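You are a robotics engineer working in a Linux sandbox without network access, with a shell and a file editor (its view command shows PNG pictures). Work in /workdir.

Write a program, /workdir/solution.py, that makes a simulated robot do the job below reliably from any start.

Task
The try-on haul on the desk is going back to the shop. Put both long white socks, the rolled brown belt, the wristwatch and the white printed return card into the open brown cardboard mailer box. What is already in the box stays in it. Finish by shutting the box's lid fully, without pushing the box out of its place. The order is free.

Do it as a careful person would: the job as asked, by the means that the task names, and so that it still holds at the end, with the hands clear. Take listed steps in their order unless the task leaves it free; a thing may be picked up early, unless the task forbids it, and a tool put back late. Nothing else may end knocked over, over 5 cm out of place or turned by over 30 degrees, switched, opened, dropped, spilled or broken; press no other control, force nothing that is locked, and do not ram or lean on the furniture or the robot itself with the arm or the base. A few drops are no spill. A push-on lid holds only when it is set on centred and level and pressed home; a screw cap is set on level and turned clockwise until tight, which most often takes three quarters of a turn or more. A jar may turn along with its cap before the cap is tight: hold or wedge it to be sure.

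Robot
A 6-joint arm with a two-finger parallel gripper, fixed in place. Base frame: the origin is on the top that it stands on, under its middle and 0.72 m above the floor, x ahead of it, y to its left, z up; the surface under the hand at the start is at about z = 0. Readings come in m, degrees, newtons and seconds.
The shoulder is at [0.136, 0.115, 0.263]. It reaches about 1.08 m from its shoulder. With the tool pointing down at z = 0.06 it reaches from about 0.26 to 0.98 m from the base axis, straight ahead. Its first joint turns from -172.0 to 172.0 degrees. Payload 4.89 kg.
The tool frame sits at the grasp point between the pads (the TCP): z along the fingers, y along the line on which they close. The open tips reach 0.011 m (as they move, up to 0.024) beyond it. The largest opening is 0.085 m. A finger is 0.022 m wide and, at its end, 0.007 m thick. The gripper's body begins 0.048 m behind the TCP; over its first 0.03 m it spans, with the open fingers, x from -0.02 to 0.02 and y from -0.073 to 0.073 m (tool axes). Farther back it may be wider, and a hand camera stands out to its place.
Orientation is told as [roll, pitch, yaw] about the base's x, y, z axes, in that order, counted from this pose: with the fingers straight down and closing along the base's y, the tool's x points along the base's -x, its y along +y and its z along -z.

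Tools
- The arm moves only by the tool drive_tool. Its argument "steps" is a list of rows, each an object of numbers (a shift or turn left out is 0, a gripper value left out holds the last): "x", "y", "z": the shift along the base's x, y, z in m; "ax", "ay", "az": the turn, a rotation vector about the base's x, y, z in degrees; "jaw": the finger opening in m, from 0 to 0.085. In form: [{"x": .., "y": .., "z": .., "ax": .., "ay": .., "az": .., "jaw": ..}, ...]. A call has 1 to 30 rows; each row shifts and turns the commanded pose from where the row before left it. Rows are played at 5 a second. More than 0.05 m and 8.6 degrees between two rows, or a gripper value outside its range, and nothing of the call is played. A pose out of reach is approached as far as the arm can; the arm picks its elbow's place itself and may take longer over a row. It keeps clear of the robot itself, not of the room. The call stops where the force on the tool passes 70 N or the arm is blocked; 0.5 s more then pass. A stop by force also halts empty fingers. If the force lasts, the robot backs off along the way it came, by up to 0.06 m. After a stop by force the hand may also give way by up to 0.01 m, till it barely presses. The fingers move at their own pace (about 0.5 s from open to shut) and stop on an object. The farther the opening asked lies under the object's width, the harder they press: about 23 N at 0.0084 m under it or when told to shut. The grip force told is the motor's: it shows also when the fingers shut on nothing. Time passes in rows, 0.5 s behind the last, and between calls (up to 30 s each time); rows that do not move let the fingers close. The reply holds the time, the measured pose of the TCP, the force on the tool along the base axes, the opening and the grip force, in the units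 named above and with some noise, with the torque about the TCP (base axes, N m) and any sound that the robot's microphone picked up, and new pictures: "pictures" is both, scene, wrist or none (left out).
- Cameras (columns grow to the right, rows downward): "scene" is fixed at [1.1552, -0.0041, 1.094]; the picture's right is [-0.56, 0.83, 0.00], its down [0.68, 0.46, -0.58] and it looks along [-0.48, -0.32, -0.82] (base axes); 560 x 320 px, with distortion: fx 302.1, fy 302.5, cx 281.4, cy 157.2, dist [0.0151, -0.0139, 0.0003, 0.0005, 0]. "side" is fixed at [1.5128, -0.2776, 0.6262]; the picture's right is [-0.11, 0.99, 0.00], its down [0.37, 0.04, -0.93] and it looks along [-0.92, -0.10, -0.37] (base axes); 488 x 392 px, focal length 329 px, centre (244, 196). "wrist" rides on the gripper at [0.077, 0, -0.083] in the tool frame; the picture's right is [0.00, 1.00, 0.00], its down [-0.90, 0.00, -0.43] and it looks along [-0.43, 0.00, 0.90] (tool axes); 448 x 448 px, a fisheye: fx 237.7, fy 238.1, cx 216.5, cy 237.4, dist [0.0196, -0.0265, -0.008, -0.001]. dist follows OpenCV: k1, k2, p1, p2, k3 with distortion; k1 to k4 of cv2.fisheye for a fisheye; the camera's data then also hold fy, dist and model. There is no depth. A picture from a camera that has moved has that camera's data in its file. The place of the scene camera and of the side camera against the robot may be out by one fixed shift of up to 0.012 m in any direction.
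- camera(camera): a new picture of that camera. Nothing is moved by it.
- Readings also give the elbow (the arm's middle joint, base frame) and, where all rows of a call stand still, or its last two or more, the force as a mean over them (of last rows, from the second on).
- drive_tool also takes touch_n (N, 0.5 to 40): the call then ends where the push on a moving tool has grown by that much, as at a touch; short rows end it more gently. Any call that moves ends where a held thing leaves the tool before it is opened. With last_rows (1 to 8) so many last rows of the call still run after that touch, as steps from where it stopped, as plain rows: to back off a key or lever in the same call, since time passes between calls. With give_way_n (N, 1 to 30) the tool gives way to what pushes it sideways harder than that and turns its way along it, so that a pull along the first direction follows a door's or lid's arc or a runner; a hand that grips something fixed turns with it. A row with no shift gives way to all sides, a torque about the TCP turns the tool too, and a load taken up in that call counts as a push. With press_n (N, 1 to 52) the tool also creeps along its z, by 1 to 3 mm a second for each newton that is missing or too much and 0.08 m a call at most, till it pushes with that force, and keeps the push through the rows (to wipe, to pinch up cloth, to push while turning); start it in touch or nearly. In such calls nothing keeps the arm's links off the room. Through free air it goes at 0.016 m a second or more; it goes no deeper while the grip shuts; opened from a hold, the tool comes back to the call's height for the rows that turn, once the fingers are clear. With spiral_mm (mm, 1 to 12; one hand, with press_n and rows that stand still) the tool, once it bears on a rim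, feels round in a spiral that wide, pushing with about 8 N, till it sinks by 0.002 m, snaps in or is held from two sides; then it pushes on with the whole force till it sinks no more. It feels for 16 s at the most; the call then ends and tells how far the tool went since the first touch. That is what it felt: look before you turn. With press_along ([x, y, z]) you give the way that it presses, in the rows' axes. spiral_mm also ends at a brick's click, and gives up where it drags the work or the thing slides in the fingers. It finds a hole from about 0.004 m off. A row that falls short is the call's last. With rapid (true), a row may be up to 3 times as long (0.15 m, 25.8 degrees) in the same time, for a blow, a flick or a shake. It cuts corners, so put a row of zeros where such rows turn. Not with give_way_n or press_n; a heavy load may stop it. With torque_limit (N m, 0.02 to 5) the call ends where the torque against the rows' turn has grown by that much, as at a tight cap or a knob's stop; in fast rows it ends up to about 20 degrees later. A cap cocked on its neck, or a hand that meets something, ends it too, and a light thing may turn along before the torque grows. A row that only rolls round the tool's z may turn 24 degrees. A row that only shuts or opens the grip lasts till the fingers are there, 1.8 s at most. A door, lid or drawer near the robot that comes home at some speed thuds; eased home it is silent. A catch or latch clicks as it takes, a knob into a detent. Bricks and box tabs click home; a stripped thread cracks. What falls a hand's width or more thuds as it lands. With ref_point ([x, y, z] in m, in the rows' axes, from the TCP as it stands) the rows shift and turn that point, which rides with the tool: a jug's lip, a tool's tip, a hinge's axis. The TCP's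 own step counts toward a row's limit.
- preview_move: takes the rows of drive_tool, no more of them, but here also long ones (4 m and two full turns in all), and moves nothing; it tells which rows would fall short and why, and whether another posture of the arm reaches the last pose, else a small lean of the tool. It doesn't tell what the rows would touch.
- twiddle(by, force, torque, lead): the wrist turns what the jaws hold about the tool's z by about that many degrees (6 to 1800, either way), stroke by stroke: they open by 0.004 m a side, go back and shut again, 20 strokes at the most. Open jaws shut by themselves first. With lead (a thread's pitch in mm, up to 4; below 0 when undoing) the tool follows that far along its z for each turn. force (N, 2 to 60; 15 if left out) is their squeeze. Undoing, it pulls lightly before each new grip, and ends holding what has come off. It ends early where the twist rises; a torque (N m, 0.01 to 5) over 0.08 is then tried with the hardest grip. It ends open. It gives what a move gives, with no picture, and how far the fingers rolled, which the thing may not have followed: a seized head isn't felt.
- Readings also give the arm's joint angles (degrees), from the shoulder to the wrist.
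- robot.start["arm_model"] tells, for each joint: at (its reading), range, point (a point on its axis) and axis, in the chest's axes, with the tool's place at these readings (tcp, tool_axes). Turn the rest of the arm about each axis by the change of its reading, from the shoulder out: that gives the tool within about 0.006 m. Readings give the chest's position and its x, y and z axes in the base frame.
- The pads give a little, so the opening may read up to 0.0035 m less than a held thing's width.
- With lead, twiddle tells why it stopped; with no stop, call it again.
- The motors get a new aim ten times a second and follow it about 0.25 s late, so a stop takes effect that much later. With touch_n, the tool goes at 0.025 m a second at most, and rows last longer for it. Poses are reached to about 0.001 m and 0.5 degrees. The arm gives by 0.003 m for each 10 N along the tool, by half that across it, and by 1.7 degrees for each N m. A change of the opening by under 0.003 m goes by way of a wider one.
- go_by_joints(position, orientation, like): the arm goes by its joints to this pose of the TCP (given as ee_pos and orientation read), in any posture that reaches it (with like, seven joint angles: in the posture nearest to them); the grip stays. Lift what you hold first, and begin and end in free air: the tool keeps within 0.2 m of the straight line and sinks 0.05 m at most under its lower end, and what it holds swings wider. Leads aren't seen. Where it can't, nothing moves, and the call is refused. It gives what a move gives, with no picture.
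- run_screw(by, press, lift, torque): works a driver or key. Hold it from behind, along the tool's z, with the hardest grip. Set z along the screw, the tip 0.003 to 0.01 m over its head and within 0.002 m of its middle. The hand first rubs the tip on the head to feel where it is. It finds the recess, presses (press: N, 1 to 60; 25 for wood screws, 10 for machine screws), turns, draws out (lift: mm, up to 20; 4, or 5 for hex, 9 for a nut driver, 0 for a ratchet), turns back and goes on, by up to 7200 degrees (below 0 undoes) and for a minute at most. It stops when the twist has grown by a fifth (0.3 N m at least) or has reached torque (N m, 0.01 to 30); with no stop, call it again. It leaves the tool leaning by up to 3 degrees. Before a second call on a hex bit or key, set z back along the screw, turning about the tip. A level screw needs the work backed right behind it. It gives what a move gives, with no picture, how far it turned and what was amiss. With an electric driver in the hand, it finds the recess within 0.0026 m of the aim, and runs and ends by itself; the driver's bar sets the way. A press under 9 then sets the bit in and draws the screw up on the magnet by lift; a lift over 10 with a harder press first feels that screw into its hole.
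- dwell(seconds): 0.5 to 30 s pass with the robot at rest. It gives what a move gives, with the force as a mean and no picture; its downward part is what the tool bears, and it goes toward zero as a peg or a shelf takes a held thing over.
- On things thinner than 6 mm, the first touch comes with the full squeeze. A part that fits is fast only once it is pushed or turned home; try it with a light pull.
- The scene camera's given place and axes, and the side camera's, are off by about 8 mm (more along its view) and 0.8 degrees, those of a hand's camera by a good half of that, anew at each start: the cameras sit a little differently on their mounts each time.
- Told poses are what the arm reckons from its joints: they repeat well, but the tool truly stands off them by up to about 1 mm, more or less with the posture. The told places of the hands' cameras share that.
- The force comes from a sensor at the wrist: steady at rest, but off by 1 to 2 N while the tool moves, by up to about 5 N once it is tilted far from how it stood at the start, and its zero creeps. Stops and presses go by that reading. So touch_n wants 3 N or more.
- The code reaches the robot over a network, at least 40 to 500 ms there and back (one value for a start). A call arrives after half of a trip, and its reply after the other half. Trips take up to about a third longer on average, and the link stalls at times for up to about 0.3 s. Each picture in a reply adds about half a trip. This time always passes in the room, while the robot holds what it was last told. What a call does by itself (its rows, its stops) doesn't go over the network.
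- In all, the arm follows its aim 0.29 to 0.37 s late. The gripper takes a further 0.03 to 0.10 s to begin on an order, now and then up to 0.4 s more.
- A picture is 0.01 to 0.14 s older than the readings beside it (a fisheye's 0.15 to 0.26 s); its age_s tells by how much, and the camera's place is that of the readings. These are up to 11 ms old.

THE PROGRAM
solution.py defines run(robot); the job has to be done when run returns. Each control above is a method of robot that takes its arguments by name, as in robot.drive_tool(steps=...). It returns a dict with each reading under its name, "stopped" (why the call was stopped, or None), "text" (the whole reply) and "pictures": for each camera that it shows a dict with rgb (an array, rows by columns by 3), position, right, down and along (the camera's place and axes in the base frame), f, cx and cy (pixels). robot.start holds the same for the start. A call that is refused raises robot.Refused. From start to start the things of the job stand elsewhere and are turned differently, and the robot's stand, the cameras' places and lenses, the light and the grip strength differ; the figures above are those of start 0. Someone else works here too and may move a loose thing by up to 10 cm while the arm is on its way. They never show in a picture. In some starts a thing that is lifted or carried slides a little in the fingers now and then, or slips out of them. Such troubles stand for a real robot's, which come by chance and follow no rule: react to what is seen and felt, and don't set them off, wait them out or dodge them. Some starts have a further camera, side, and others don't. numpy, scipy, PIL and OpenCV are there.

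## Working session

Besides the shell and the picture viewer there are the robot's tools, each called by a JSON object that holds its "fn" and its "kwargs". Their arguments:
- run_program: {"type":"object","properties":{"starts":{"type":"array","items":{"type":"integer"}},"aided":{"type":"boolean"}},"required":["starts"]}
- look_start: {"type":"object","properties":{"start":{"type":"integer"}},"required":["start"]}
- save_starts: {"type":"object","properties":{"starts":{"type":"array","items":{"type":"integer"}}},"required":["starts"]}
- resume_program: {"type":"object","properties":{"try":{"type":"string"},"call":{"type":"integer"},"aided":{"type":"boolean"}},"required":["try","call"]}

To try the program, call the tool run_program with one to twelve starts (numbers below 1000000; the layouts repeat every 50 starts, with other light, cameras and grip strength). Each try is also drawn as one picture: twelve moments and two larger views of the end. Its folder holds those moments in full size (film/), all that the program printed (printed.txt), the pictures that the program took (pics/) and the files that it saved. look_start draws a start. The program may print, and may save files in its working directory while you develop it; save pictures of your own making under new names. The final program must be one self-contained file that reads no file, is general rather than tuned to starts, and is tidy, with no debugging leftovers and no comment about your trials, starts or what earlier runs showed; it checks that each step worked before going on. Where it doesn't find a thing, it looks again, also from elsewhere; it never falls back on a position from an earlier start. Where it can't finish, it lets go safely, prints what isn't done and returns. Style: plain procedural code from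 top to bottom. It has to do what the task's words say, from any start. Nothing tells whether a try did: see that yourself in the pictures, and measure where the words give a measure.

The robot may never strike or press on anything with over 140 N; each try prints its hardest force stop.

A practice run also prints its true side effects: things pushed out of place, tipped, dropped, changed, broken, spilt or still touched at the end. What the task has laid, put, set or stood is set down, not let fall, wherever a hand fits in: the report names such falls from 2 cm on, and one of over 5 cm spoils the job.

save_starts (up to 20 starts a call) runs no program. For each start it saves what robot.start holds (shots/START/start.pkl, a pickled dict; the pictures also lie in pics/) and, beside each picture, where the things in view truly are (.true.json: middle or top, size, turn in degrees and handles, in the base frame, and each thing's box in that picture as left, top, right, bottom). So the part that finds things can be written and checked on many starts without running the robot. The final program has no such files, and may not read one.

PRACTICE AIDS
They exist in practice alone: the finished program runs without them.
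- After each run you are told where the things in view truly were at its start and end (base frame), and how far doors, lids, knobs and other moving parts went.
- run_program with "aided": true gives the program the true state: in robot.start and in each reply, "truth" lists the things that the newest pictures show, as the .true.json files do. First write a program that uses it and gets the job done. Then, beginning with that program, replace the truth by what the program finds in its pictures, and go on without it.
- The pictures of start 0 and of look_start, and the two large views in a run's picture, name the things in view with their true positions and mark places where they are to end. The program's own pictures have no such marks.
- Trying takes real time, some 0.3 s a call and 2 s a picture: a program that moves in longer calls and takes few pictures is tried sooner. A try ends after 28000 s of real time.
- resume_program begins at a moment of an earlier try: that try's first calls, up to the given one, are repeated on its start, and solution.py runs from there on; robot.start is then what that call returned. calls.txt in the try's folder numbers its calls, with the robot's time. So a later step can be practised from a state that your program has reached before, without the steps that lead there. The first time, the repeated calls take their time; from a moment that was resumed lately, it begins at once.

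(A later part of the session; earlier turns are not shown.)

{"fn": "run_program", "kwargs": {"starts": [70,71,72,73,74,75,76,77,78,79,80,81]}}

```text
start 70: the program ran to its end; ended at 314 s after 153 calls; force stops 0; side effects: none; picture: runs/027_start70/film.png
truly, at the start (base frame, m): white sock middle [0.558, 0.095, 0.008], its own corners (two of the hem, then the upper outer ends) [[0.565, 0.29, 0.01], [0.485, 0.067, 0.009], [0.613, -0.096, 0.01], [0.657, -0.052, 0.011]], the middle of its top edge [0.568, 0.121, 0.006], 100% lying open; mailer box middle [0.87, 0.304, 0.048], turned -135.0 degrees; white sock middle [0.41, 0.0, 0.01], its own corners (two of the hem, then the upper outer ends) [[0.42, 0.188, 0.01], [0.341, -0.036, 0.009], [0.423, -0.09, 0.032], [0.479, -0.086, 0.026]], the middle of its top edge [0.423, 0.019, 0.006], 96% lying open; rolled belt middle [0.615, 0.463, 0.019], turned -43.0 degrees; wristwatch middle [0.221, 0.235, 0.014], turned 179.0 degrees; return card middle [0.718, -0.067, 0.0], its own corners [[0.732, 0.005, 0.0], [0.647, -0.089, 0.0], [0.703, -0.14, 0.0], [0.788, -0.045, 0.0]], 100% lying open; mailer lid middle [1.039, 0.135, 0.276], turned to 112.0 degrees (shut 0.0, open 112.0)
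truly, at the end (base frame, m): white sock middle [0.951, 0.225, 0.036], its own corners (two of the hem, then the upper outer ends) [[1.023, 0.281, 0.042], [0.861, 0.222, 0.035], [1.02, 0.271, 0.007], [1.015, 0.23, 0.007]], the middle of its top edge [0.917, 0.158, 0.042], 50% lying open; mailer box middle [0.87, 0.304, 0.048], turned -135.0 degrees; white sock middle [0.854, 0.316, 0.033], its own corners (two of the hem, then the upper outer ends) [[0.91, 0.371, 0.043], [0.769, 0.315, 0.024], [0.939, 0.352, 0.022], [0.963, 0.326, 0.032]], the middle of its top edge [0.815, 0.238, 0.043], 56% lying open; rolled belt middle [0.743, 0.338, 0.036], turned 60.0 degrees; wristwatch middle [0.849, 0.415, 0.029], turned 121.0 degrees; return card middle [0.962, 0.364, 0.035], its own corners [[0.945, 0.297, 0.061], [1.031, 0.376, 0.012], [0.979, 0.432, 0.009], [0.893, 0.352, 0.058]], 100% lying open; mailer lid middle [0.854, 0.32, 0.092], turned to -0.0 degrees (shut 0.0, open 112.0); navy shorts middle [0.878, 0.311, 0.014], its own corners (two of the hem, then the upper outer ends) [[0.926, 0.513, 0.006], [0.919, 0.506, 0.011], [0.827, 0.424, 0.014], [0.83, 0.418, 0.017]], the middle of its top edge [0.705, 0.292, 0.012], 30% lying open
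truly, parts that move: mailer lid turns from 0 (shut) to 112 (open) degrees: 112 at the start, -0 to 112 on the way, -0 at the end; wide desk drawer slides from 0 (shut) to 328 (open) mm: 0 at the start, 0 to 0 on the way, 0 at the end; parcel scale tare button slides from 0 (shut) to 2 (open) mm: -0 at the start, -0 to -0 on the way, -0 at the end
the belt: it is no longer where it was
the lid is shut

start 71: the program ran to its end; ended at 355 s after 158 calls; force stops 0; side effects: none; picture: runs/027_start71/film.png
truly, at the start (base frame, m): white sock middle [0.327, 0.462, 0.008], its own corners (two of the hem, then the upper outer ends) [[0.194, 0.605, 0.01], [0.296, 0.39, 0.009], [0.502, 0.366, 0.01], [0.502, 0.428, 0.011]], the middle of its top edge [0.316, 0.487, 0.006], 100% lying open; mailer box middle [0.4, 0.83, 0.048], turned -90.0 degrees; white sock middle [0.29, 0.29, 0.01], its own corners (two of the hem, then the upper outer ends) [[0.164, 0.43, 0.01], [0.266, 0.215, 0.009], [0.363, 0.236, 0.032], [0.399, 0.278, 0.026]], the middle of its top edge [0.286, 0.312, 0.006], 96% lying open; rolled belt middle [0.075, 0.859, 0.019], turned -138.0 degrees; wristwatch middle [-0.007, 0.534, 0.014], turned -37.0 degrees; return card middle [0.555, 0.46, 0.0], its own corners [[0.514, 0.521, 0.0], [0.52, 0.395, 0.0], [0.596, 0.399, 0.0], [0.59, 0.525, 0.0]], 100% lying open; mailer lid middle [0.639, 0.83, 0.276], turned to 112.0 degrees (shut 0.0, open 112.0)
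truly, at the end (base frame, m): white sock middle [0.513, 0.824, 0.036], its own corners (two of the hem, then the upper outer ends) [[0.539, 0.912, 0.043], [0.445, 0.76, 0.036], [0.533, 0.916, 0.01], [0.555, 0.886, 0.007]], the middle of its top edge [0.531, 0.751, 0.039], 50% lying open; mailer box middle [0.4, 0.83, 0.048], turned -90.0 degrees; white sock middle [0.386, 0.829, 0.034], its own corners (two of the hem, then the upper outer ends) [[0.398, 0.905, 0.048], [0.32, 0.777, 0.027], [0.417, 0.915, 0.022], [0.459, 0.904, 0.03]], the middle of its top edge [0.402, 0.744, 0.038], 56% lying open; rolled belt middle [0.315, 0.71, 0.037], turned 144.0 degrees; wristwatch middle [0.304, 0.856, 0.036], turned 23.0 degrees; return card middle [0.414, 0.939, 0.037], its own corners [[0.444, 0.877, 0.065], [0.459, 0.99, 0.01], [0.383, 1.0, 0.01], [0.368, 0.887, 0.065]], 97% lying open; mailer lid middle [0.377, 0.83, 0.092], turned to -0.0 degrees (shut 0.0, open 112.0); navy shorts middle [0.401, 0.846, 0.014], its own corners (two of the hem, then the upper outer ends) [[0.302, 1.024, 0.006], [0.302, 1.017, 0.011], [0.286, 0.904, 0.017], [0.294, 0.913, 0.019]], the middle of its top edge [0.285, 0.717, 0.018], 29% lying open
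truly, parts that move: mailer lid turns from 0 (shut) to 112 (open) degrees: 112 at the start, -0 to 112 on the way, -0 at the end; parcel scale tare button slides from 0 (shut) to 2 (open) mm: -0 at the start, -0 to -0 on the way, -0 at the end
the belt: the fingers do not hold it (opening 0.0000)
the lid is shut

start 72: the program ran to its end; ended at 332 s after 141 calls; force stops 0; side effects: none; picture: runs/027_start72/film.png
truly, at the start (base frame, m): white sock middle [0.558, 0.095, 0.008], its own corners (two of the hem, then the upper outer ends) [[0.565, 0.291, 0.01], [0.485, 0.067, 0.009], [0.613, -0.096, 0.01], [0.657, -0.052, 0.011]], the middle of its top edge [0.568, 0.121, 0.006], 100% lying open; mailer box middle [0.87, 0.304, 0.048], turned -135.0 degrees; white sock middle [0.41, 0.0, 0.01], its own corners (two of the hem, then the upper outer ends) [[0.42, 0.188, 0.01], [0.341, -0.036, 0.009], [0.423, -0.09, 0.032], [0.479, -0.086, 0.026]], the middle of its top edge [0.423, 0.019, 0.006], 96% lying open; rolled belt middle [0.379, 0.457, 0.019], turned -39.0 degrees; wristwatch middle [0.509, 0.348, 0.014], turned -169.0 degrees; return card middle [0.718, -0.067, 0.0], its own corners [[0.732, 0.006, 0.0], [0.647, -0.089, 0.0], [0.703, -0.14, 0.0], [0.788, -0.045, 0.0]], 100% lying open; mailer lid middle [1.039, 0.135, 0.276], turned to 112.0 degrees (shut 0.0, open 112.0)
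truly, at the end (base frame, m): white sock middle [0.956, 0.234, 0.037], its own corners (two of the hem, then the upper outer ends) [[1.087, 0.316, 0.019], [0.938, 0.262, 0.046], [0.895, 0.257, 0.027], [0.921, 0.208, 0.03]], the middle of its top edge [0.978, 0.202, 0.047], 59% lying open; mailer box middle [0.87, 0.304, 0.048], turned -135.0 degrees; white sock middle [0.867, 0.316, 0.034], its own corners (two of the hem, then the upper outer ends) [[0.931, 0.38, 0.036], [0.776, 0.305, 0.023], [0.95, 0.337, 0.024], [0.968, 0.316, 0.041]], the middle of its top edge [0.837, 0.25, 0.045], 58% lying open; rolled belt middle [0.74, 0.332, 0.033], turned -109.0 degrees; wristwatch middle [0.811, 0.389, 0.034], turned -6.0 degrees; return card middle [0.956, 0.378, 0.036], its own corners [[0.953, 0.308, 0.062], [1.02, 0.402, 0.009], [0.959, 0.448, 0.012], [0.892, 0.353, 0.064]], 99% lying open; mailer lid middle [0.854, 0.32, 0.092], turned to -0.0 degrees (shut 0.0, open 112.0); navy shorts middle [0.886, 0.325, 0.014], its own corners (two of the hem, then the upper outer ends) [[0.937, 0.513, 0.006], [0.938, 0.511, 0.009], [0.85, 0.448, 0.018], [0.861, 0.454, 0.02]], the middle of its top edge [0.716, 0.32, 0.008], 28% lying open
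truly, parts that move: mailer lid turns from 0 (shut) to 112 (open) degrees: 112 at the start, -0 to 112 on the way, -0 at the end; left top desk drawer slides from 0 (shut) to 367 (open) mm: 0 at the start, 0 to 0 on the way, 0 at the end
the lid is shut

start 73: the program ran to its end; ended at 356 s after 175 calls; force stops 0; side effects: none; picture: runs/027_start73/film.png
truly, at the start (base frame, m): white sock middle [0.522, 0.06, 0.008], its own corners (two of the hem, then the upper outer ends) [[0.529, 0.255, 0.01], [0.45, 0.031, 0.009], [0.578, -0.131, 0.01], [0.622, -0.087, 0.011]], the middle of its top edge [0.532, 0.086, 0.006], 100% lying open; mailer box middle [0.834, 0.269, 0.048], turned -135.0 degrees; white sock middle [0.374, -0.035, 0.01], its own corners (two of the hem, then the upper outer ends) [[0.385, 0.153, 0.01], [0.305, -0.071, 0.009], [0.388, -0.125, 0.032], [0.443, -0.121, 0.026]], the middle of its top edge [0.388, -0.017, 0.006], 96% lying open; rolled belt middle [0.598, 0.48, 0.019], turned 21.0 degrees; wristwatch middle [0.351, 0.439, 0.014], turned -2.0 degrees; return card middle [0.682, -0.102, 0.0], its own corners [[0.697, -0.03, 0.0], [0.612, -0.124, 0.0], [0.668, -0.175, 0.0], [0.753, -0.081, 0.0]], 100% lying open; mailer lid middle [1.003, 0.1, 0.276], turned to 112.0 degrees (shut 0.0, open 112.0)
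truly, at the end (base frame, m): white sock middle [0.922, 0.19, 0.036], its own corners (two of the hem, then the upper outer ends) [[1.047, 0.278, 0.022], [0.89, 0.218, 0.046], [0.866, 0.203, 0.034], [0.895, 0.163, 0.02]], the middle of its top edge [0.94, 0.159, 0.039], 59% lying open; mailer box middle [0.834, 0.269, 0.048], turned -135.0 degrees; white sock middle [0.831, 0.264, 0.034], its own corners (two of the hem, then the upper outer ends) [[0.888, 0.323, 0.03], [0.748, 0.271, 0.027], [0.918, 0.286, 0.025], [0.938, 0.259, 0.05]], the middle of its top edge [0.788, 0.194, 0.044], 57% lying open; rolled belt middle [0.706, 0.29, 0.035], turned -115.0 degrees; wristwatch middle [0.806, 0.364, 0.034], turned 164.0 degrees; return card middle [0.904, 0.337, 0.032], its own corners [[0.874, 0.274, 0.056], [0.977, 0.341, 0.025], [0.934, 0.401, 0.01], [0.83, 0.334, 0.04]], 100% lying open; mailer lid middle [0.818, 0.285, 0.092], turned to -0.0 degrees (shut 0.0, open 112.0); navy shorts middle [0.843, 0.276, 0.013], its own corners (two of the hem, then the upper outer ends) [[0.893, 0.478, 0.006], [0.886, 0.472, 0.011], [0.795, 0.394, 0.015], [0.8, 0.392, 0.019]], the middle of its top edge [0.669, 0.257, 0.013], 30% lying open; parcel scale tare button middle [0.894, 0.634, 0.019], slid to -0.0 (shut 0.0, open 0.002)
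truly, parts that move: mailer lid turns from 0 (shut) to 112 (open) degrees: 112 at the start, -0 to 112 on the way, -0 at the end; wide desk drawer slides from 0 (shut) to 328 (open) mm: 0 at the start, 0 to 0 on the way, 0 at the end; parcel scale tare button slides from 0 (shut) to 2 (open) mm: -0 at the start, -0 to -0 on the way, -0 at the end
the belt: stopped in row 6: the held thing left the tool; the commanded pose is now the measured one
the belt: it is no longer where it was
the lid is shut

start 74: the program ran to its end; ended at 346 s after 158 calls; force stops 0; side effects: none; picture: runs/027_start74/film.png
truly, at the start (base frame, m): white sock middle [0.327, 0.462, 0.008], its own corners (two of the hem, then the upper outer ends) [[0.194, 0.605, 0.01], [0.296, 0.39, 0.009], [0.502, 0.366, 0.01], [0.502, 0.428, 0.011]], the middle of its top edge [0.316, 0.487, 0.006], 100% lying open; mailer box middle [0.4, 0.83, 0.048], turned -90.0 degrees; white sock middle [0.29, 0.29, 0.01], its own corners (two of the hem, then the upper outer ends) [[0.164, 0.43, 0.01], [0.266, 0.215, 0.009], [0.363, 0.235, 0.032], [0.399, 0.278, 0.026]], the middle of its top edge [0.286, 0.312, 0.006], 96% lying open; rolled belt middle [-0.05, 0.547, 0.019], turned -86.0 degrees; wristwatch middle [0.081, 0.27, 0.014], turned -136.0 degrees; return card middle [0.555, 0.46, 0.0], its own corners [[0.514, 0.521, 0.0], [0.52, 0.394, 0.0], [0.596, 0.398, 0.0], [0.59, 0.525, 0.0]], 100% lying open; mailer lid middle [0.639, 0.83, 0.276], turned to 112.0 degrees (shut 0.0, open 112.0)
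truly, at the end (base frame, m): white sock middle [0.511, 0.829, 0.038], its own corners (two of the hem, then the upper outer ends) [[0.529, 0.918, 0.047], [0.447, 0.763, 0.032], [0.533, 0.919, 0.009], [0.556, 0.888, 0.007]], the middle of its top edge [0.532, 0.757, 0.046], 51% lying open; mailer box middle [0.4, 0.83, 0.048], turned -90.0 degrees; white sock middle [0.384, 0.83, 0.034], its own corners (two of the hem, then the upper outer ends) [[0.397, 0.905, 0.048], [0.32, 0.774, 0.026], [0.411, 0.914, 0.022], [0.455, 0.907, 0.03]], the middle of its top edge [0.405, 0.744, 0.039], 56% lying open; rolled belt middle [0.302, 0.731, 0.037], turned -67.0 degrees; wristwatch middle [0.3, 0.883, 0.034], turned 5.0 degrees; return card middle [0.421, 0.946, 0.034], its own corners [[0.45, 0.883, 0.06], [0.467, 0.998, 0.009], [0.392, 1.009, 0.008], [0.375, 0.894, 0.059]], 99% lying open; mailer lid middle [0.378, 0.83, 0.092], turned to -0.0 degrees (shut 0.0, open 112.0); navy shorts middle [0.402, 0.844, 0.014], its own corners (two of the hem, then the upper outer ends) [[0.298, 1.024, 0.006], [0.298, 1.014, 0.011], [0.286, 0.897, 0.014], [0.291, 0.905, 0.015]], the middle of its top edge [0.293, 0.707, 0.01], 29% lying open; parcel scale tare button middle [0.184, 1.13, 0.019], slid to -0.0 (shut 0.0, open 0.002)
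truly, parts that move: mailer lid turns from 0 (shut) to 112 (open) degrees: 112 at the start, -0 to 112 on the way, -0 at the end; wide desk drawer slides from 0 (shut) to 328 (open) mm: 0 at the start, 0 to 0 on the way, 0 at the end; parcel scale tare button slides from 0 (shut) to 2 (open) mm: -0 at the start, -0 to -0 on the way, -0 at the end; left top desk drawer slides from 0 (shut) to 367 (open) mm: 0 at the start, 0 to 0 on the way, 0 at the end; left middle desk drawer slides from 0 (shut) to 367 (open) mm: 0 at the start, 0 to 0 on the way, 0 at the end
the watch: it is no longer where it was
the lid is shut

start 75: the program ran to its end; ended at 315 s after 138 calls; force stops 0; side effects: none; picture: runs/027_start75/film.png
truly, at the start (base frame, m): white sock middle [0.522, 0.06, 0.008], its own corners (two of the hem, then the upper outer ends) [[0.529, 0.255, 0.01], [0.45, 0.031, 0.009], [0.578, -0.131, 0.01], [0.622, -0.087, 0.011]], the middle of its top edge [0.532, 0.086, 0.006], 100% lying open; mailer box middle [0.834, 0.269, 0.048], turned -135.0 degrees; white sock middle [0.374, -0.035, 0.01], its own corners (two of the hem, then the upper outer ends) [[0.385, 0.153, 0.01], [0.305, -0.071, 0.009], [0.388, -0.125, 0.032], [0.443, -0.121, 0.026]], the middle of its top edge [0.388, -0.017, 0.006], 96% lying open; rolled belt middle [0.396, 0.338, 0.019], turned 109.0 degrees; wristwatch middle [0.26, 0.203, 0.014], turned -31.0 degrees; return card middle [0.682, -0.102, 0.0], its own corners [[0.697, -0.03, 0.0], [0.612, -0.124, 0.0], [0.668, -0.175, 0.0], [0.753, -0.081, 0.0]], 100% lying open; mailer lid middle [1.003, 0.1, 0.276], turned to 112.0 degrees (shut 0.0, open 112.0)
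truly, at the end (base frame, m): white sock middle [0.91, 0.199, 0.046], its own corners (two of the hem, then the upper outer ends) [[1.001, 0.211, 0.006], [0.88, 0.227, 0.054], [0.855, 0.22, 0.027], [0.9, 0.185, 0.043]], the middle of its top edge [0.923, 0.2, 0.035], 51% lying open; mailer box middle [0.834, 0.269, 0.048], turned -135.0 degrees; white sock middle [0.821, 0.272, 0.033], its own corners (two of the hem, then the upper outer ends) [[0.875, 0.327, 0.043], [0.74, 0.274, 0.024], [0.89, 0.302, 0.022], [0.92, 0.271, 0.03]], the middle of its top edge [0.782, 0.194, 0.042], 56% lying open; rolled belt middle [0.706, 0.301, 0.033], turned 70.0 degrees; wristwatch middle [0.793, 0.386, 0.03], turned -23.0 degrees; return card middle [0.908, 0.346, 0.033], its own corners [[0.893, 0.278, 0.058], [0.977, 0.36, 0.01], [0.924, 0.415, 0.01], [0.84, 0.332, 0.057]], 98% lying open; mailer lid middle [0.818, 0.285, 0.092], turned to -0.0 degrees (shut 0.0, open 112.0); navy shorts middle [0.845, 0.276, 0.014], its own corners (two of the hem, then the upper outer ends) [[0.894, 0.478, 0.006], [0.887, 0.472, 0.011], [0.797, 0.391, 0.012], [0.802, 0.386, 0.015]], the middle of its top edge [0.67, 0.254, 0.008], 29% lying open
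truly, parts that move: mailer lid turns from 0 (shut) to 112 (open) degrees: 112 at the start, -0 to 112 on the way, -0 at the end
the lid is shut

start 76: the program ran to its end; ended at 323 s after 138 calls; force stops 0; side effects: none; picture: runs/027_start76/film.png
truly, at the start (base frame, m): white sock middle [0.327, 0.462, 0.008], its own corners (two of the hem, then the upper outer ends) [[0.194, 0.605, 0.01], [0.296, 0.39, 0.009], [0.502, 0.366, 0.01], [0.502, 0.428, 0.011]], the middle of its top edge [0.316, 0.487, 0.006], 100% lying open; mailer box middle [0.4, 0.83, 0.048], turned -90.0 degrees; white sock middle [0.29, 0.29, 0.01], its own corners (two of the hem, then the upper outer ends) [[0.164, 0.43, 0.01], [0.266, 0.215, 0.009], [0.363, 0.235, 0.032], [0.399, 0.278, 0.026]], the middle of its top edge [0.286, 0.312, 0.006], 96% lying open; rolled belt middle [0.094, 0.892, 0.019], turned 104.0 degrees; wristwatch middle [0.032, 0.384, 0.014], turned 1.0 degrees; return card middle [0.555, 0.46, 0.0], its own corners [[0.514, 0.521, 0.0], [0.52, 0.394, 0.0], [0.596, 0.398, 0.0], [0.59, 0.525, 0.0]], 100% lying open; mailer lid middle [0.639, 0.83, 0.276], turned to 112.0 degrees (shut 0.0, open 112.0)
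truly, at the end (base frame, m): white sock middle [0.518, 0.819, 0.037], its own corners (two of the hem, then the upper outer ends) [[0.547, 0.914, 0.018], [0.453, 0.75, 0.048], [0.534, 0.891, 0.01], [0.554, 0.853, 0.006]], the middle of its top edge [0.539, 0.758, 0.032], 47% lying open; mailer box middle [0.4, 0.83, 0.048], turned -90.0 degrees; white sock middle [0.39, 0.824, 0.035], its own corners (two of the hem, then the upper outer ends) [[0.449, 0.947, 0.031], [0.317, 0.783, 0.024], [0.399, 0.718, 0.044], [0.449, 0.742, 0.04]], the middle of its top edge [0.403, 0.823, 0.035], 70% lying open; rolled belt middle [0.283, 0.77, 0.034], turned 111.0 degrees; wristwatch middle [0.286, 0.867, 0.032], turned 34.0 degrees; return card middle [0.417, 0.942, 0.051], its own corners [[0.459, 0.881, 0.057], [0.449, 1.005, 0.029], [0.375, 1.002, 0.045], [0.385, 0.879, 0.074]], 100% lying open; mailer lid middle [0.378, 0.83, 0.092], turned to -0.0 degrees (shut 0.0, open 112.0); navy shorts middle [0.404, 0.848, 0.014], its own corners (two of the hem, then the upper outer ends) [[0.305, 1.025, 0.006], [0.307, 1.021, 0.009], [0.291, 0.907, 0.015], [0.298, 0.917, 0.017]], the middle of its top edge [0.285, 0.719, 0.009], 30% lying open; parcel scale tare button middle [0.184, 1.13, 0.019], slid to -0.0 (shut 0.0, open 0.002)
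truly, parts that move: mailer lid turns from 0 (shut) to 112 (open) degrees: 112 at the start, -0 to 112 on the way, -0 at the end; parcel scale tare button slides from 0 (shut) to 2 (open) mm: -0 at the start, -0 to -0 on the way, -0 at the end
the lid is shut

start 77: the program ran to its end; ended at 341 s after 162 calls; force stops 0; side effects: none; picture: runs/027_start77/film.png
truly, at the start (base frame, m): white sock middle [0.461, -0.327, 0.008], its own corners (two of the hem, then the upper outer ends) [[0.605, -0.194, 0.01], [0.39, -0.296, 0.009], [0.366, -0.502, 0.01], [0.428, -0.502, 0.011]], the middle of its top edge [0.487, -0.316, 0.006], 100% lying open; mailer box middle [0.83, -0.4, 0.048], turned 180.0 degrees; white sock middle [0.29, -0.29, 0.01], its own corners (two of the hem, then the upper outer ends) [[0.43, -0.164, 0.01], [0.215, -0.266, 0.009], [0.235, -0.363, 0.032], [0.278, -0.399, 0.026]], the middle of its top edge [0.312, -0.286, 0.006], 96% lying open; rolled belt middle [0.922, -0.04, 0.019], turned -91.0 degrees; wristwatch middle [0.342, 0.019, 0.014], turned 130.0 degrees; return card middle [0.46, -0.555, 0.0], its own corners [[0.521, -0.514, 0.0], [0.394, -0.521, 0.0], [0.398, -0.596, 0.0], [0.525, -0.59, 0.0]], 100% lying open; mailer lid middle [0.83, -0.639, 0.276], turned to 112.0 degrees (shut 0.0, open 112.0)
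truly, at the end (base frame, m): white sock middle [0.834, -0.51, 0.037], its own corners (two of the hem, then the upper outer ends) [[0.925, -0.523, 0.043], [0.769, -0.448, 0.031], [0.906, -0.537, 0.007], [0.876, -0.55, 0.007]], the middle of its top edge [0.764, -0.531, 0.044], 52% lying open; mailer box middle [0.83, -0.401, 0.048], turned -180.0 degrees; white sock middle [0.832, -0.386, 0.032], its own corners (two of the hem, then the upper outer ends) [[0.91, -0.392, 0.035], [0.778, -0.322, 0.023], [0.921, -0.439, 0.025], [0.908, -0.471, 0.039]], the middle of its top edge [0.75, -0.403, 0.039], 58% lying open; rolled belt middle [0.74, -0.325, 0.043], turned -178.0 degrees; wristwatch middle [0.909, -0.305, 0.027], turned 100.0 degrees; return card middle [0.953, -0.425, 0.029], its own corners [[0.891, -0.456, 0.056], [1.009, -0.47, 0.011], [1.016, -0.394, 0.004], [0.897, -0.38, 0.048]], 100% lying open; mailer lid middle [0.83, -0.378, 0.092], turned to -0.0 degrees (shut 0.0, open 112.0); navy shorts middle [0.843, -0.401, 0.014], its own corners (two of the hem, then the upper outer ends) [[1.017, -0.29, 0.006], [1.007, -0.29, 0.011], [0.889, -0.284, 0.016], [0.895, -0.29, 0.016]], the middle of its top edge [0.707, -0.293, 0.014], 30% lying open; parcel scale tare button middle [1.13, -0.184, 0.019], slid to -0.0 (shut 0.0, open 0.002)
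truly, parts that move: mailer lid turns from 0 (shut) to 112 (open) degrees: 112 at the start, -0 to 112 on the way, -0 at the end; parcel scale tare button slides from 0 (shut) to 2 (open) mm: -0 at the start, -0 to -0 on the way, -0 at the end; wide desk drawer slides from 0 (shut) to 328 (open) mm: 0 at the start, 0 to 0 on the way, 0 at the end; left top desk drawer slides from 0 (shut) to 367 (open) mm: 0 at the start, 0 to 0 on the way, 0 at the end
the watch: it is no longer where it was
the lid is shut

start 78: the program ran to its end; ended at 287 s after 137 calls; force stops 0; side effects: none; picture: runs/027_start78/film.png
truly, at the start (base frame, m): white sock middle [0.558, 0.095, 0.008], its own corners (two of the hem, then the upper outer ends) [[0.565, 0.29, 0.01], [0.485, 0.067, 0.009], [0.613, -0.096, 0.01], [0.657, -0.052, 0.011]], the middle of its top edge [0.568, 0.121, 0.006], 100% lying open; mailer box middle [0.87, 0.304, 0.048], turned -135.0 degrees; white sock middle [0.41, 0.0, 0.01], its own corners (two of the hem, then the upper outer ends) [[0.42, 0.188, 0.01], [0.341, -0.036, 0.009], [0.423, -0.09, 0.032], [0.479, -0.086, 0.026]], the middle of its top edge [0.423, 0.019, 0.006], 96% lying open; rolled belt middle [0.651, 0.459, 0.019], turned -91.0 degrees; wristwatch middle [0.348, 0.449, 0.014], turned -162.0 degrees; return card middle [0.718, -0.067, 0.0], its own corners [[0.732, 0.005, 0.0], [0.647, -0.089, 0.0], [0.703, -0.14, 0.0], [0.788, -0.045, 0.0]], 100% lying open; mailer lid middle [1.039, 0.135, 0.276], turned to 112.0 degrees (shut 0.0, open 112.0)
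truly, at the end (base frame, m): white sock middle [0.954, 0.225, 0.036], its own corners (two of the hem, then the upper outer ends) [[1.041, 0.27, 0.029], [0.855, 0.22, 0.036], [1.016, 0.27, 0.007], [1.017, 0.23, 0.006]], the middle of its top edge [0.923, 0.168, 0.04], 47% lying open; mailer box middle [0.87, 0.304, 0.048], turned -135.0 degrees; white sock middle [0.867, 0.302, 0.033], its own corners (two of the hem, then the upper outer ends) [[0.919, 0.366, 0.03], [0.785, 0.309, 0.027], [0.963, 0.329, 0.026], [0.983, 0.292, 0.042]], the middle of its top edge [0.825, 0.233, 0.044], 63% lying open; rolled belt middle [0.751, 0.35, 0.034], turned 70.0 degrees; wristwatch middle [0.843, 0.389, 0.035], turned -11.0 degrees; return card middle [0.974, 0.368, 0.03], its own corners [[0.955, 0.301, 0.055], [1.045, 0.38, 0.012], [0.993, 0.435, 0.007], [0.903, 0.356, 0.047]], 100% lying open; mailer lid middle [0.854, 0.32, 0.092], turned to -0.0 degrees (shut 0.0, open 112.0); tape measure middle [0.658, 0.29, 0.037], turned -135.0 degrees; navy shorts middle [0.879, 0.315, 0.013], its own corners (two of the hem, then the upper outer ends) [[0.932, 0.516, 0.006], [0.925, 0.511, 0.011], [0.832, 0.436, 0.017], [0.838, 0.44, 0.021]], the middle of its top edge [0.706, 0.294, 0.012], 29% lying open; parcel scale tare button middle [0.929, 0.669, 0.019], slid to -0.0 (shut 0.0, open 0.002)
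truly, parts that move: mailer lid turns from 0 (shut) to 112 (open) degrees: 112 at the start, -0 to 112 on the way, -0 at the end; parcel scale tare button slides from 0 (shut) to 2 (open) mm: -0 at the start, -0 to -0 on the way, -0 at the end
the lid is shut

start 79: the program ran to its end; ended at 330 s after 142 calls; force stops 0; side effects: none; picture: runs/027_start79/film.png
truly, at the start (base frame, m): white sock middle [0.327, 0.462, 0.008], its own corners (two of the hem, then the upper outer ends) [[0.194, 0.605, 0.01], [0.296, 0.39, 0.009], [0.502, 0.366, 0.01], [0.502, 0.428, 0.011]], the middle of its top edge [0.316, 0.487, 0.006], 100% lying open; mailer box middle [0.4, 0.83, 0.048], turned -90.0 degrees; white sock middle [0.29, 0.29, 0.01], its own corners (two of the hem, then the upper outer ends) [[0.164, 0.43, 0.01], [0.266, 0.215, 0.009], [0.363, 0.235, 0.032], [0.399, 0.278, 0.026]], the middle of its top edge [0.286, 0.312, 0.006], 96% lying open; rolled belt middle [0.007, 0.6, 0.019], turned 148.0 degrees; wristwatch middle [0.049, 0.441, 0.014], turned -44.0 degrees; return card middle [0.555, 0.46, 0.0], its own corners [[0.514, 0.521, 0.0], [0.52, 0.394, 0.0], [0.596, 0.398, 0.0], [0.59, 0.525, 0.0]], 100% lying open; mailer lid middle [0.639, 0.83, 0.276], turned to 112.0 degrees (shut 0.0, open 112.0)
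truly, at the end (base frame, m): white sock middle [0.509, 0.829, 0.038], its own corners (two of the hem, then the upper outer ends) [[0.528, 0.917, 0.045], [0.445, 0.763, 0.03], [0.533, 0.921, 0.011], [0.555, 0.891, 0.007]], the middle of its top edge [0.529, 0.755, 0.047], 52% lying open; mailer box middle [0.4, 0.83, 0.048], turned -90.0 degrees; white sock middle [0.384, 0.822, 0.033], its own corners (two of the hem, then the upper outer ends) [[0.408, 0.881, 0.038], [0.32, 0.768, 0.023], [0.411, 0.915, 0.022], [0.453, 0.91, 0.032]], the middle of its top edge [0.406, 0.736, 0.038], 59% lying open; rolled belt middle [0.295, 0.743, 0.037], turned -77.0 degrees; wristwatch middle [0.293, 0.89, 0.031], turned -40.0 degrees; return card middle [0.415, 0.933, 0.036], its own corners [[0.454, 0.875, 0.061], [0.453, 0.991, 0.01], [0.377, 0.991, 0.011], [0.378, 0.874, 0.061]], 98% lying open; mailer lid middle [0.378, 0.83, 0.092], turned to -0.0 degrees (shut 0.0, open 112.0); tape measure middle [0.26, 0.67, 0.037], turned -90.0 degrees; navy shorts middle [0.403, 0.842, 0.014], its own corners (two of the hem, then the upper outer ends) [[0.297, 1.022, 0.006], [0.297, 1.013, 0.011], [0.286, 0.894, 0.012], [0.301, 0.893, 0.015]], the middle of its top edge [0.293, 0.706, 0.014], 29% lying open
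truly, parts that move: mailer lid turns from 0 (shut) to 112 (open) degrees: 112 at the start, -0 to 112 on the way, -0 at the end; parcel scale tare button slides from 0 (shut) to 2 (open) mm: -0 at the start, -0 to -0 on the way, -0 at the end
the lid is shut

start 80: the program ran to its end; ended at 361 s after 147 calls; force stops 0; side effects: none; picture: runs/027_start80/film.png
truly, at the start (base frame, m): white sock middle [0.522, 0.06, 0.008], its own corners (two of the hem, then the upper outer ends) [[0.529, 0.255, 0.01], [0.45, 0.031, 0.009], [0.578, -0.131, 0.01], [0.622, -0.087, 0.011]], the middle of its top edge [0.532, 0.086, 0.006], 100% lying open; mailer box middle [0.834, 0.269, 0.048], turned -135.0 degrees; white sock middle [0.374, -0.035, 0.01], its own corners (two of the hem, then the upper outer ends) [[0.385, 0.153, 0.01], [0.305, -0.071, 0.009], [0.388, -0.125, 0.032], [0.443, -0.121, 0.026]], the middle of its top edge [0.388, -0.017, 0.006], 96% lying open; rolled belt middle [0.494, 0.592, 0.019], turned -43.0 degrees; wristwatch middle [0.186, 0.324, 0.014], turned -121.0 degrees; return card middle [0.682, -0.102, 0.0], its own corners [[0.697, -0.03, 0.0], [0.612, -0.124, 0.0], [0.668, -0.175, 0.0], [0.753, -0.081, 0.0]], 100% lying open; mailer lid middle [1.003, 0.1, 0.276], turned to 112.0 degrees (shut 0.0, open 112.0)
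truly, at the end (base frame, m): white sock middle [0.908, 0.185, 0.038], its own corners (two of the hem, then the upper outer ends) [[0.978, 0.242, 0.046], [0.819, 0.181, 0.035], [0.97, 0.224, 0.007], [0.975, 0.187, 0.007]], the middle of its top edge [0.876, 0.119, 0.042], 51% lying open; mailer box middle [0.834, 0.269, 0.048], turned -135.0 degrees; white sock middle [0.82, 0.268, 0.034], its own corners (two of the hem, then the upper outer ends) [[0.881, 0.329, 0.039], [0.734, 0.266, 0.024], [0.897, 0.302, 0.022], [0.924, 0.271, 0.035]], the middle of its top edge [0.785, 0.197, 0.04], 58% lying open; rolled belt middle [0.696, 0.284, 0.033], turned -119.0 degrees; wristwatch middle [0.794, 0.372, 0.031], turned 164.0 degrees; return card middle [0.918, 0.326, 0.035], its own corners [[0.904, 0.258, 0.061], [0.986, 0.34, 0.009], [0.933, 0.394, 0.011], [0.85, 0.311, 0.061]], 98% lying open; mailer lid middle [0.818, 0.285, 0.092], turned to -0.0 degrees (shut 0.0, open 112.0); navy shorts middle [0.843, 0.272, 0.014], its own corners (two of the hem, then the upper outer ends) [[0.893, 0.473, 0.006], [0.886, 0.466, 0.011], [0.797, 0.385, 0.013], [0.805, 0.373, 0.016]], the middle of its top edge [0.668, 0.256, 0.009], 30% lying open
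truly, parts that move: mailer lid turns from 0 (shut) to 112 (open) degrees: 112 at the start, -0 to 112 on the way, -0 at the end; wide desk drawer slides from 0 (shut) to 328 (open) mm: 0 at the start, 0 to 0 on the way, 0 at the end; left top desk drawer slides from 0 (shut) to 367 (open) mm: 0 at the start, 0 to 0 on the way, 0 at the end; left middle desk drawer slides from 0 (shut) to 367 (open) mm: 0 at the start, 0 to 0 on the way, 0 at the end
the lid is shut

start 81: the program ran to its end; ended at 309 s after 153 calls; force stops 0; side effects: none; picture: runs/027_start81/film.png
truly, at the start (base frame, m): white sock middle [0.522, 0.06, 0.008], its own corners (two of the hem, then the upper outer ends) [[0.53, 0.255, 0.01], [0.45, 0.031, 0.009], [0.578, -0.131, 0.01], [0.622, -0.087, 0.011]], the middle of its top edge [0.532, 0.086, 0.006], 100% lying open; mailer box middle [0.834, 0.269, 0.048], turned -135.0 degrees; white sock middle [0.374, -0.035, 0.01], its own corners (two of the hem, then the upper outer ends) [[0.385, 0.153, 0.01], [0.305, -0.071, 0.009], [0.388, -0.126, 0.032], [0.443, -0.121, 0.026]], the middle of its top edge [0.388, -0.017, 0.006], 96% lying open; rolled belt middle [0.53, 0.606, 0.019], turned 95.0 degrees; wristwatch middle [0.309, 0.353, 0.014], turned 18.0 degrees; return card middle [0.682, -0.103, 0.0], its own corners [[0.697, -0.03, 0.0], [0.612, -0.124, 0.0], [0.668, -0.175, 0.0], [0.753, -0.081, 0.0]], 100% lying open; mailer lid middle [1.003, 0.1, 0.276], turned to 112.0 degrees (shut 0.0, open 112.0)
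truly, at the end (base frame, m): white sock middle [0.913, 0.172, 0.036], its own corners (two of the hem, then the upper outer ends) [[0.997, 0.214, 0.043], [0.819, 0.169, 0.041], [0.971, 0.221, 0.007], [0.971, 0.186, 0.007]], the middle of its top edge [0.881, 0.112, 0.032], 44% lying open; mailer box middle [0.834, 0.269, 0.048], turned -135.0 degrees; white sock middle [0.832, 0.258, 0.034], its own corners (two of the hem, then the upper outer ends) [[0.895, 0.317, 0.04], [0.744, 0.249, 0.021], [0.906, 0.285, 0.024], [0.931, 0.261, 0.04]], the middle of its top edge [0.798, 0.191, 0.049], 54% lying open; rolled belt middle [0.706, 0.263, 0.036], turned -115.0 degrees; wristwatch middle [0.797, 0.342, 0.036], turned 63.0 degrees; return card middle [0.924, 0.326, 0.035], its own corners [[0.927, 0.256, 0.059], [0.986, 0.357, 0.008], [0.921, 0.397, 0.012], [0.862, 0.296, 0.062]], 99% lying open; mailer lid middle [0.818, 0.285, 0.092], turned to -0.0 degrees (shut 0.0, open 112.0); tape measure middle [0.622, 0.255, 0.037], turned -135.0 degrees; navy shorts middle [0.844, 0.276, 0.013], its own corners (two of the hem, then the upper outer ends) [[0.899, 0.478, 0.006], [0.891, 0.472, 0.011], [0.797, 0.397, 0.017], [0.8, 0.399, 0.022]], the middle of its top edge [0.668, 0.256, 0.009], 30% lying open
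truly, parts that move: mailer lid turns from 0 (shut) to 112 (open) degrees: 112 at the start, -0 to 112 on the way, -0 at the end; parcel scale tare button slides from 0 (shut) to 2 (open) mm: -0 at the start, -0 to -0 on the way, -0 at the end; left middle desk drawer slides from 0 (shut) to 367 (open) mm: 0 at the start, 0 to 0 on the way, 0 at the end
the belt: it is no longer where it was
the lid is shut
```

```bash
cd /workdir; cat dev/build.sh; wc -l src/*.py solution.py
```

```text
#!/bin/bash
cd /workdir; cat src/*.py > solution.py; [ "$1" = final ] || cat dev/dbg.py >> solution.py
python3 -c "import ast;ast.parse(open('solution.py').read())"; python3 -m pyflakes solution.py 2>/dev/null | grep -v redefin; wc -l solution.py
   296 src/a_base.py
   194 src/b_cam.py
   315 src/c_find.py
    99 src/d_seek.py
   277 src/e_pack.py
   176 src/f_card.py
    63 src/g_lid.py
    91 src/z_run.py
  1557 solution.py
  3068 total
```

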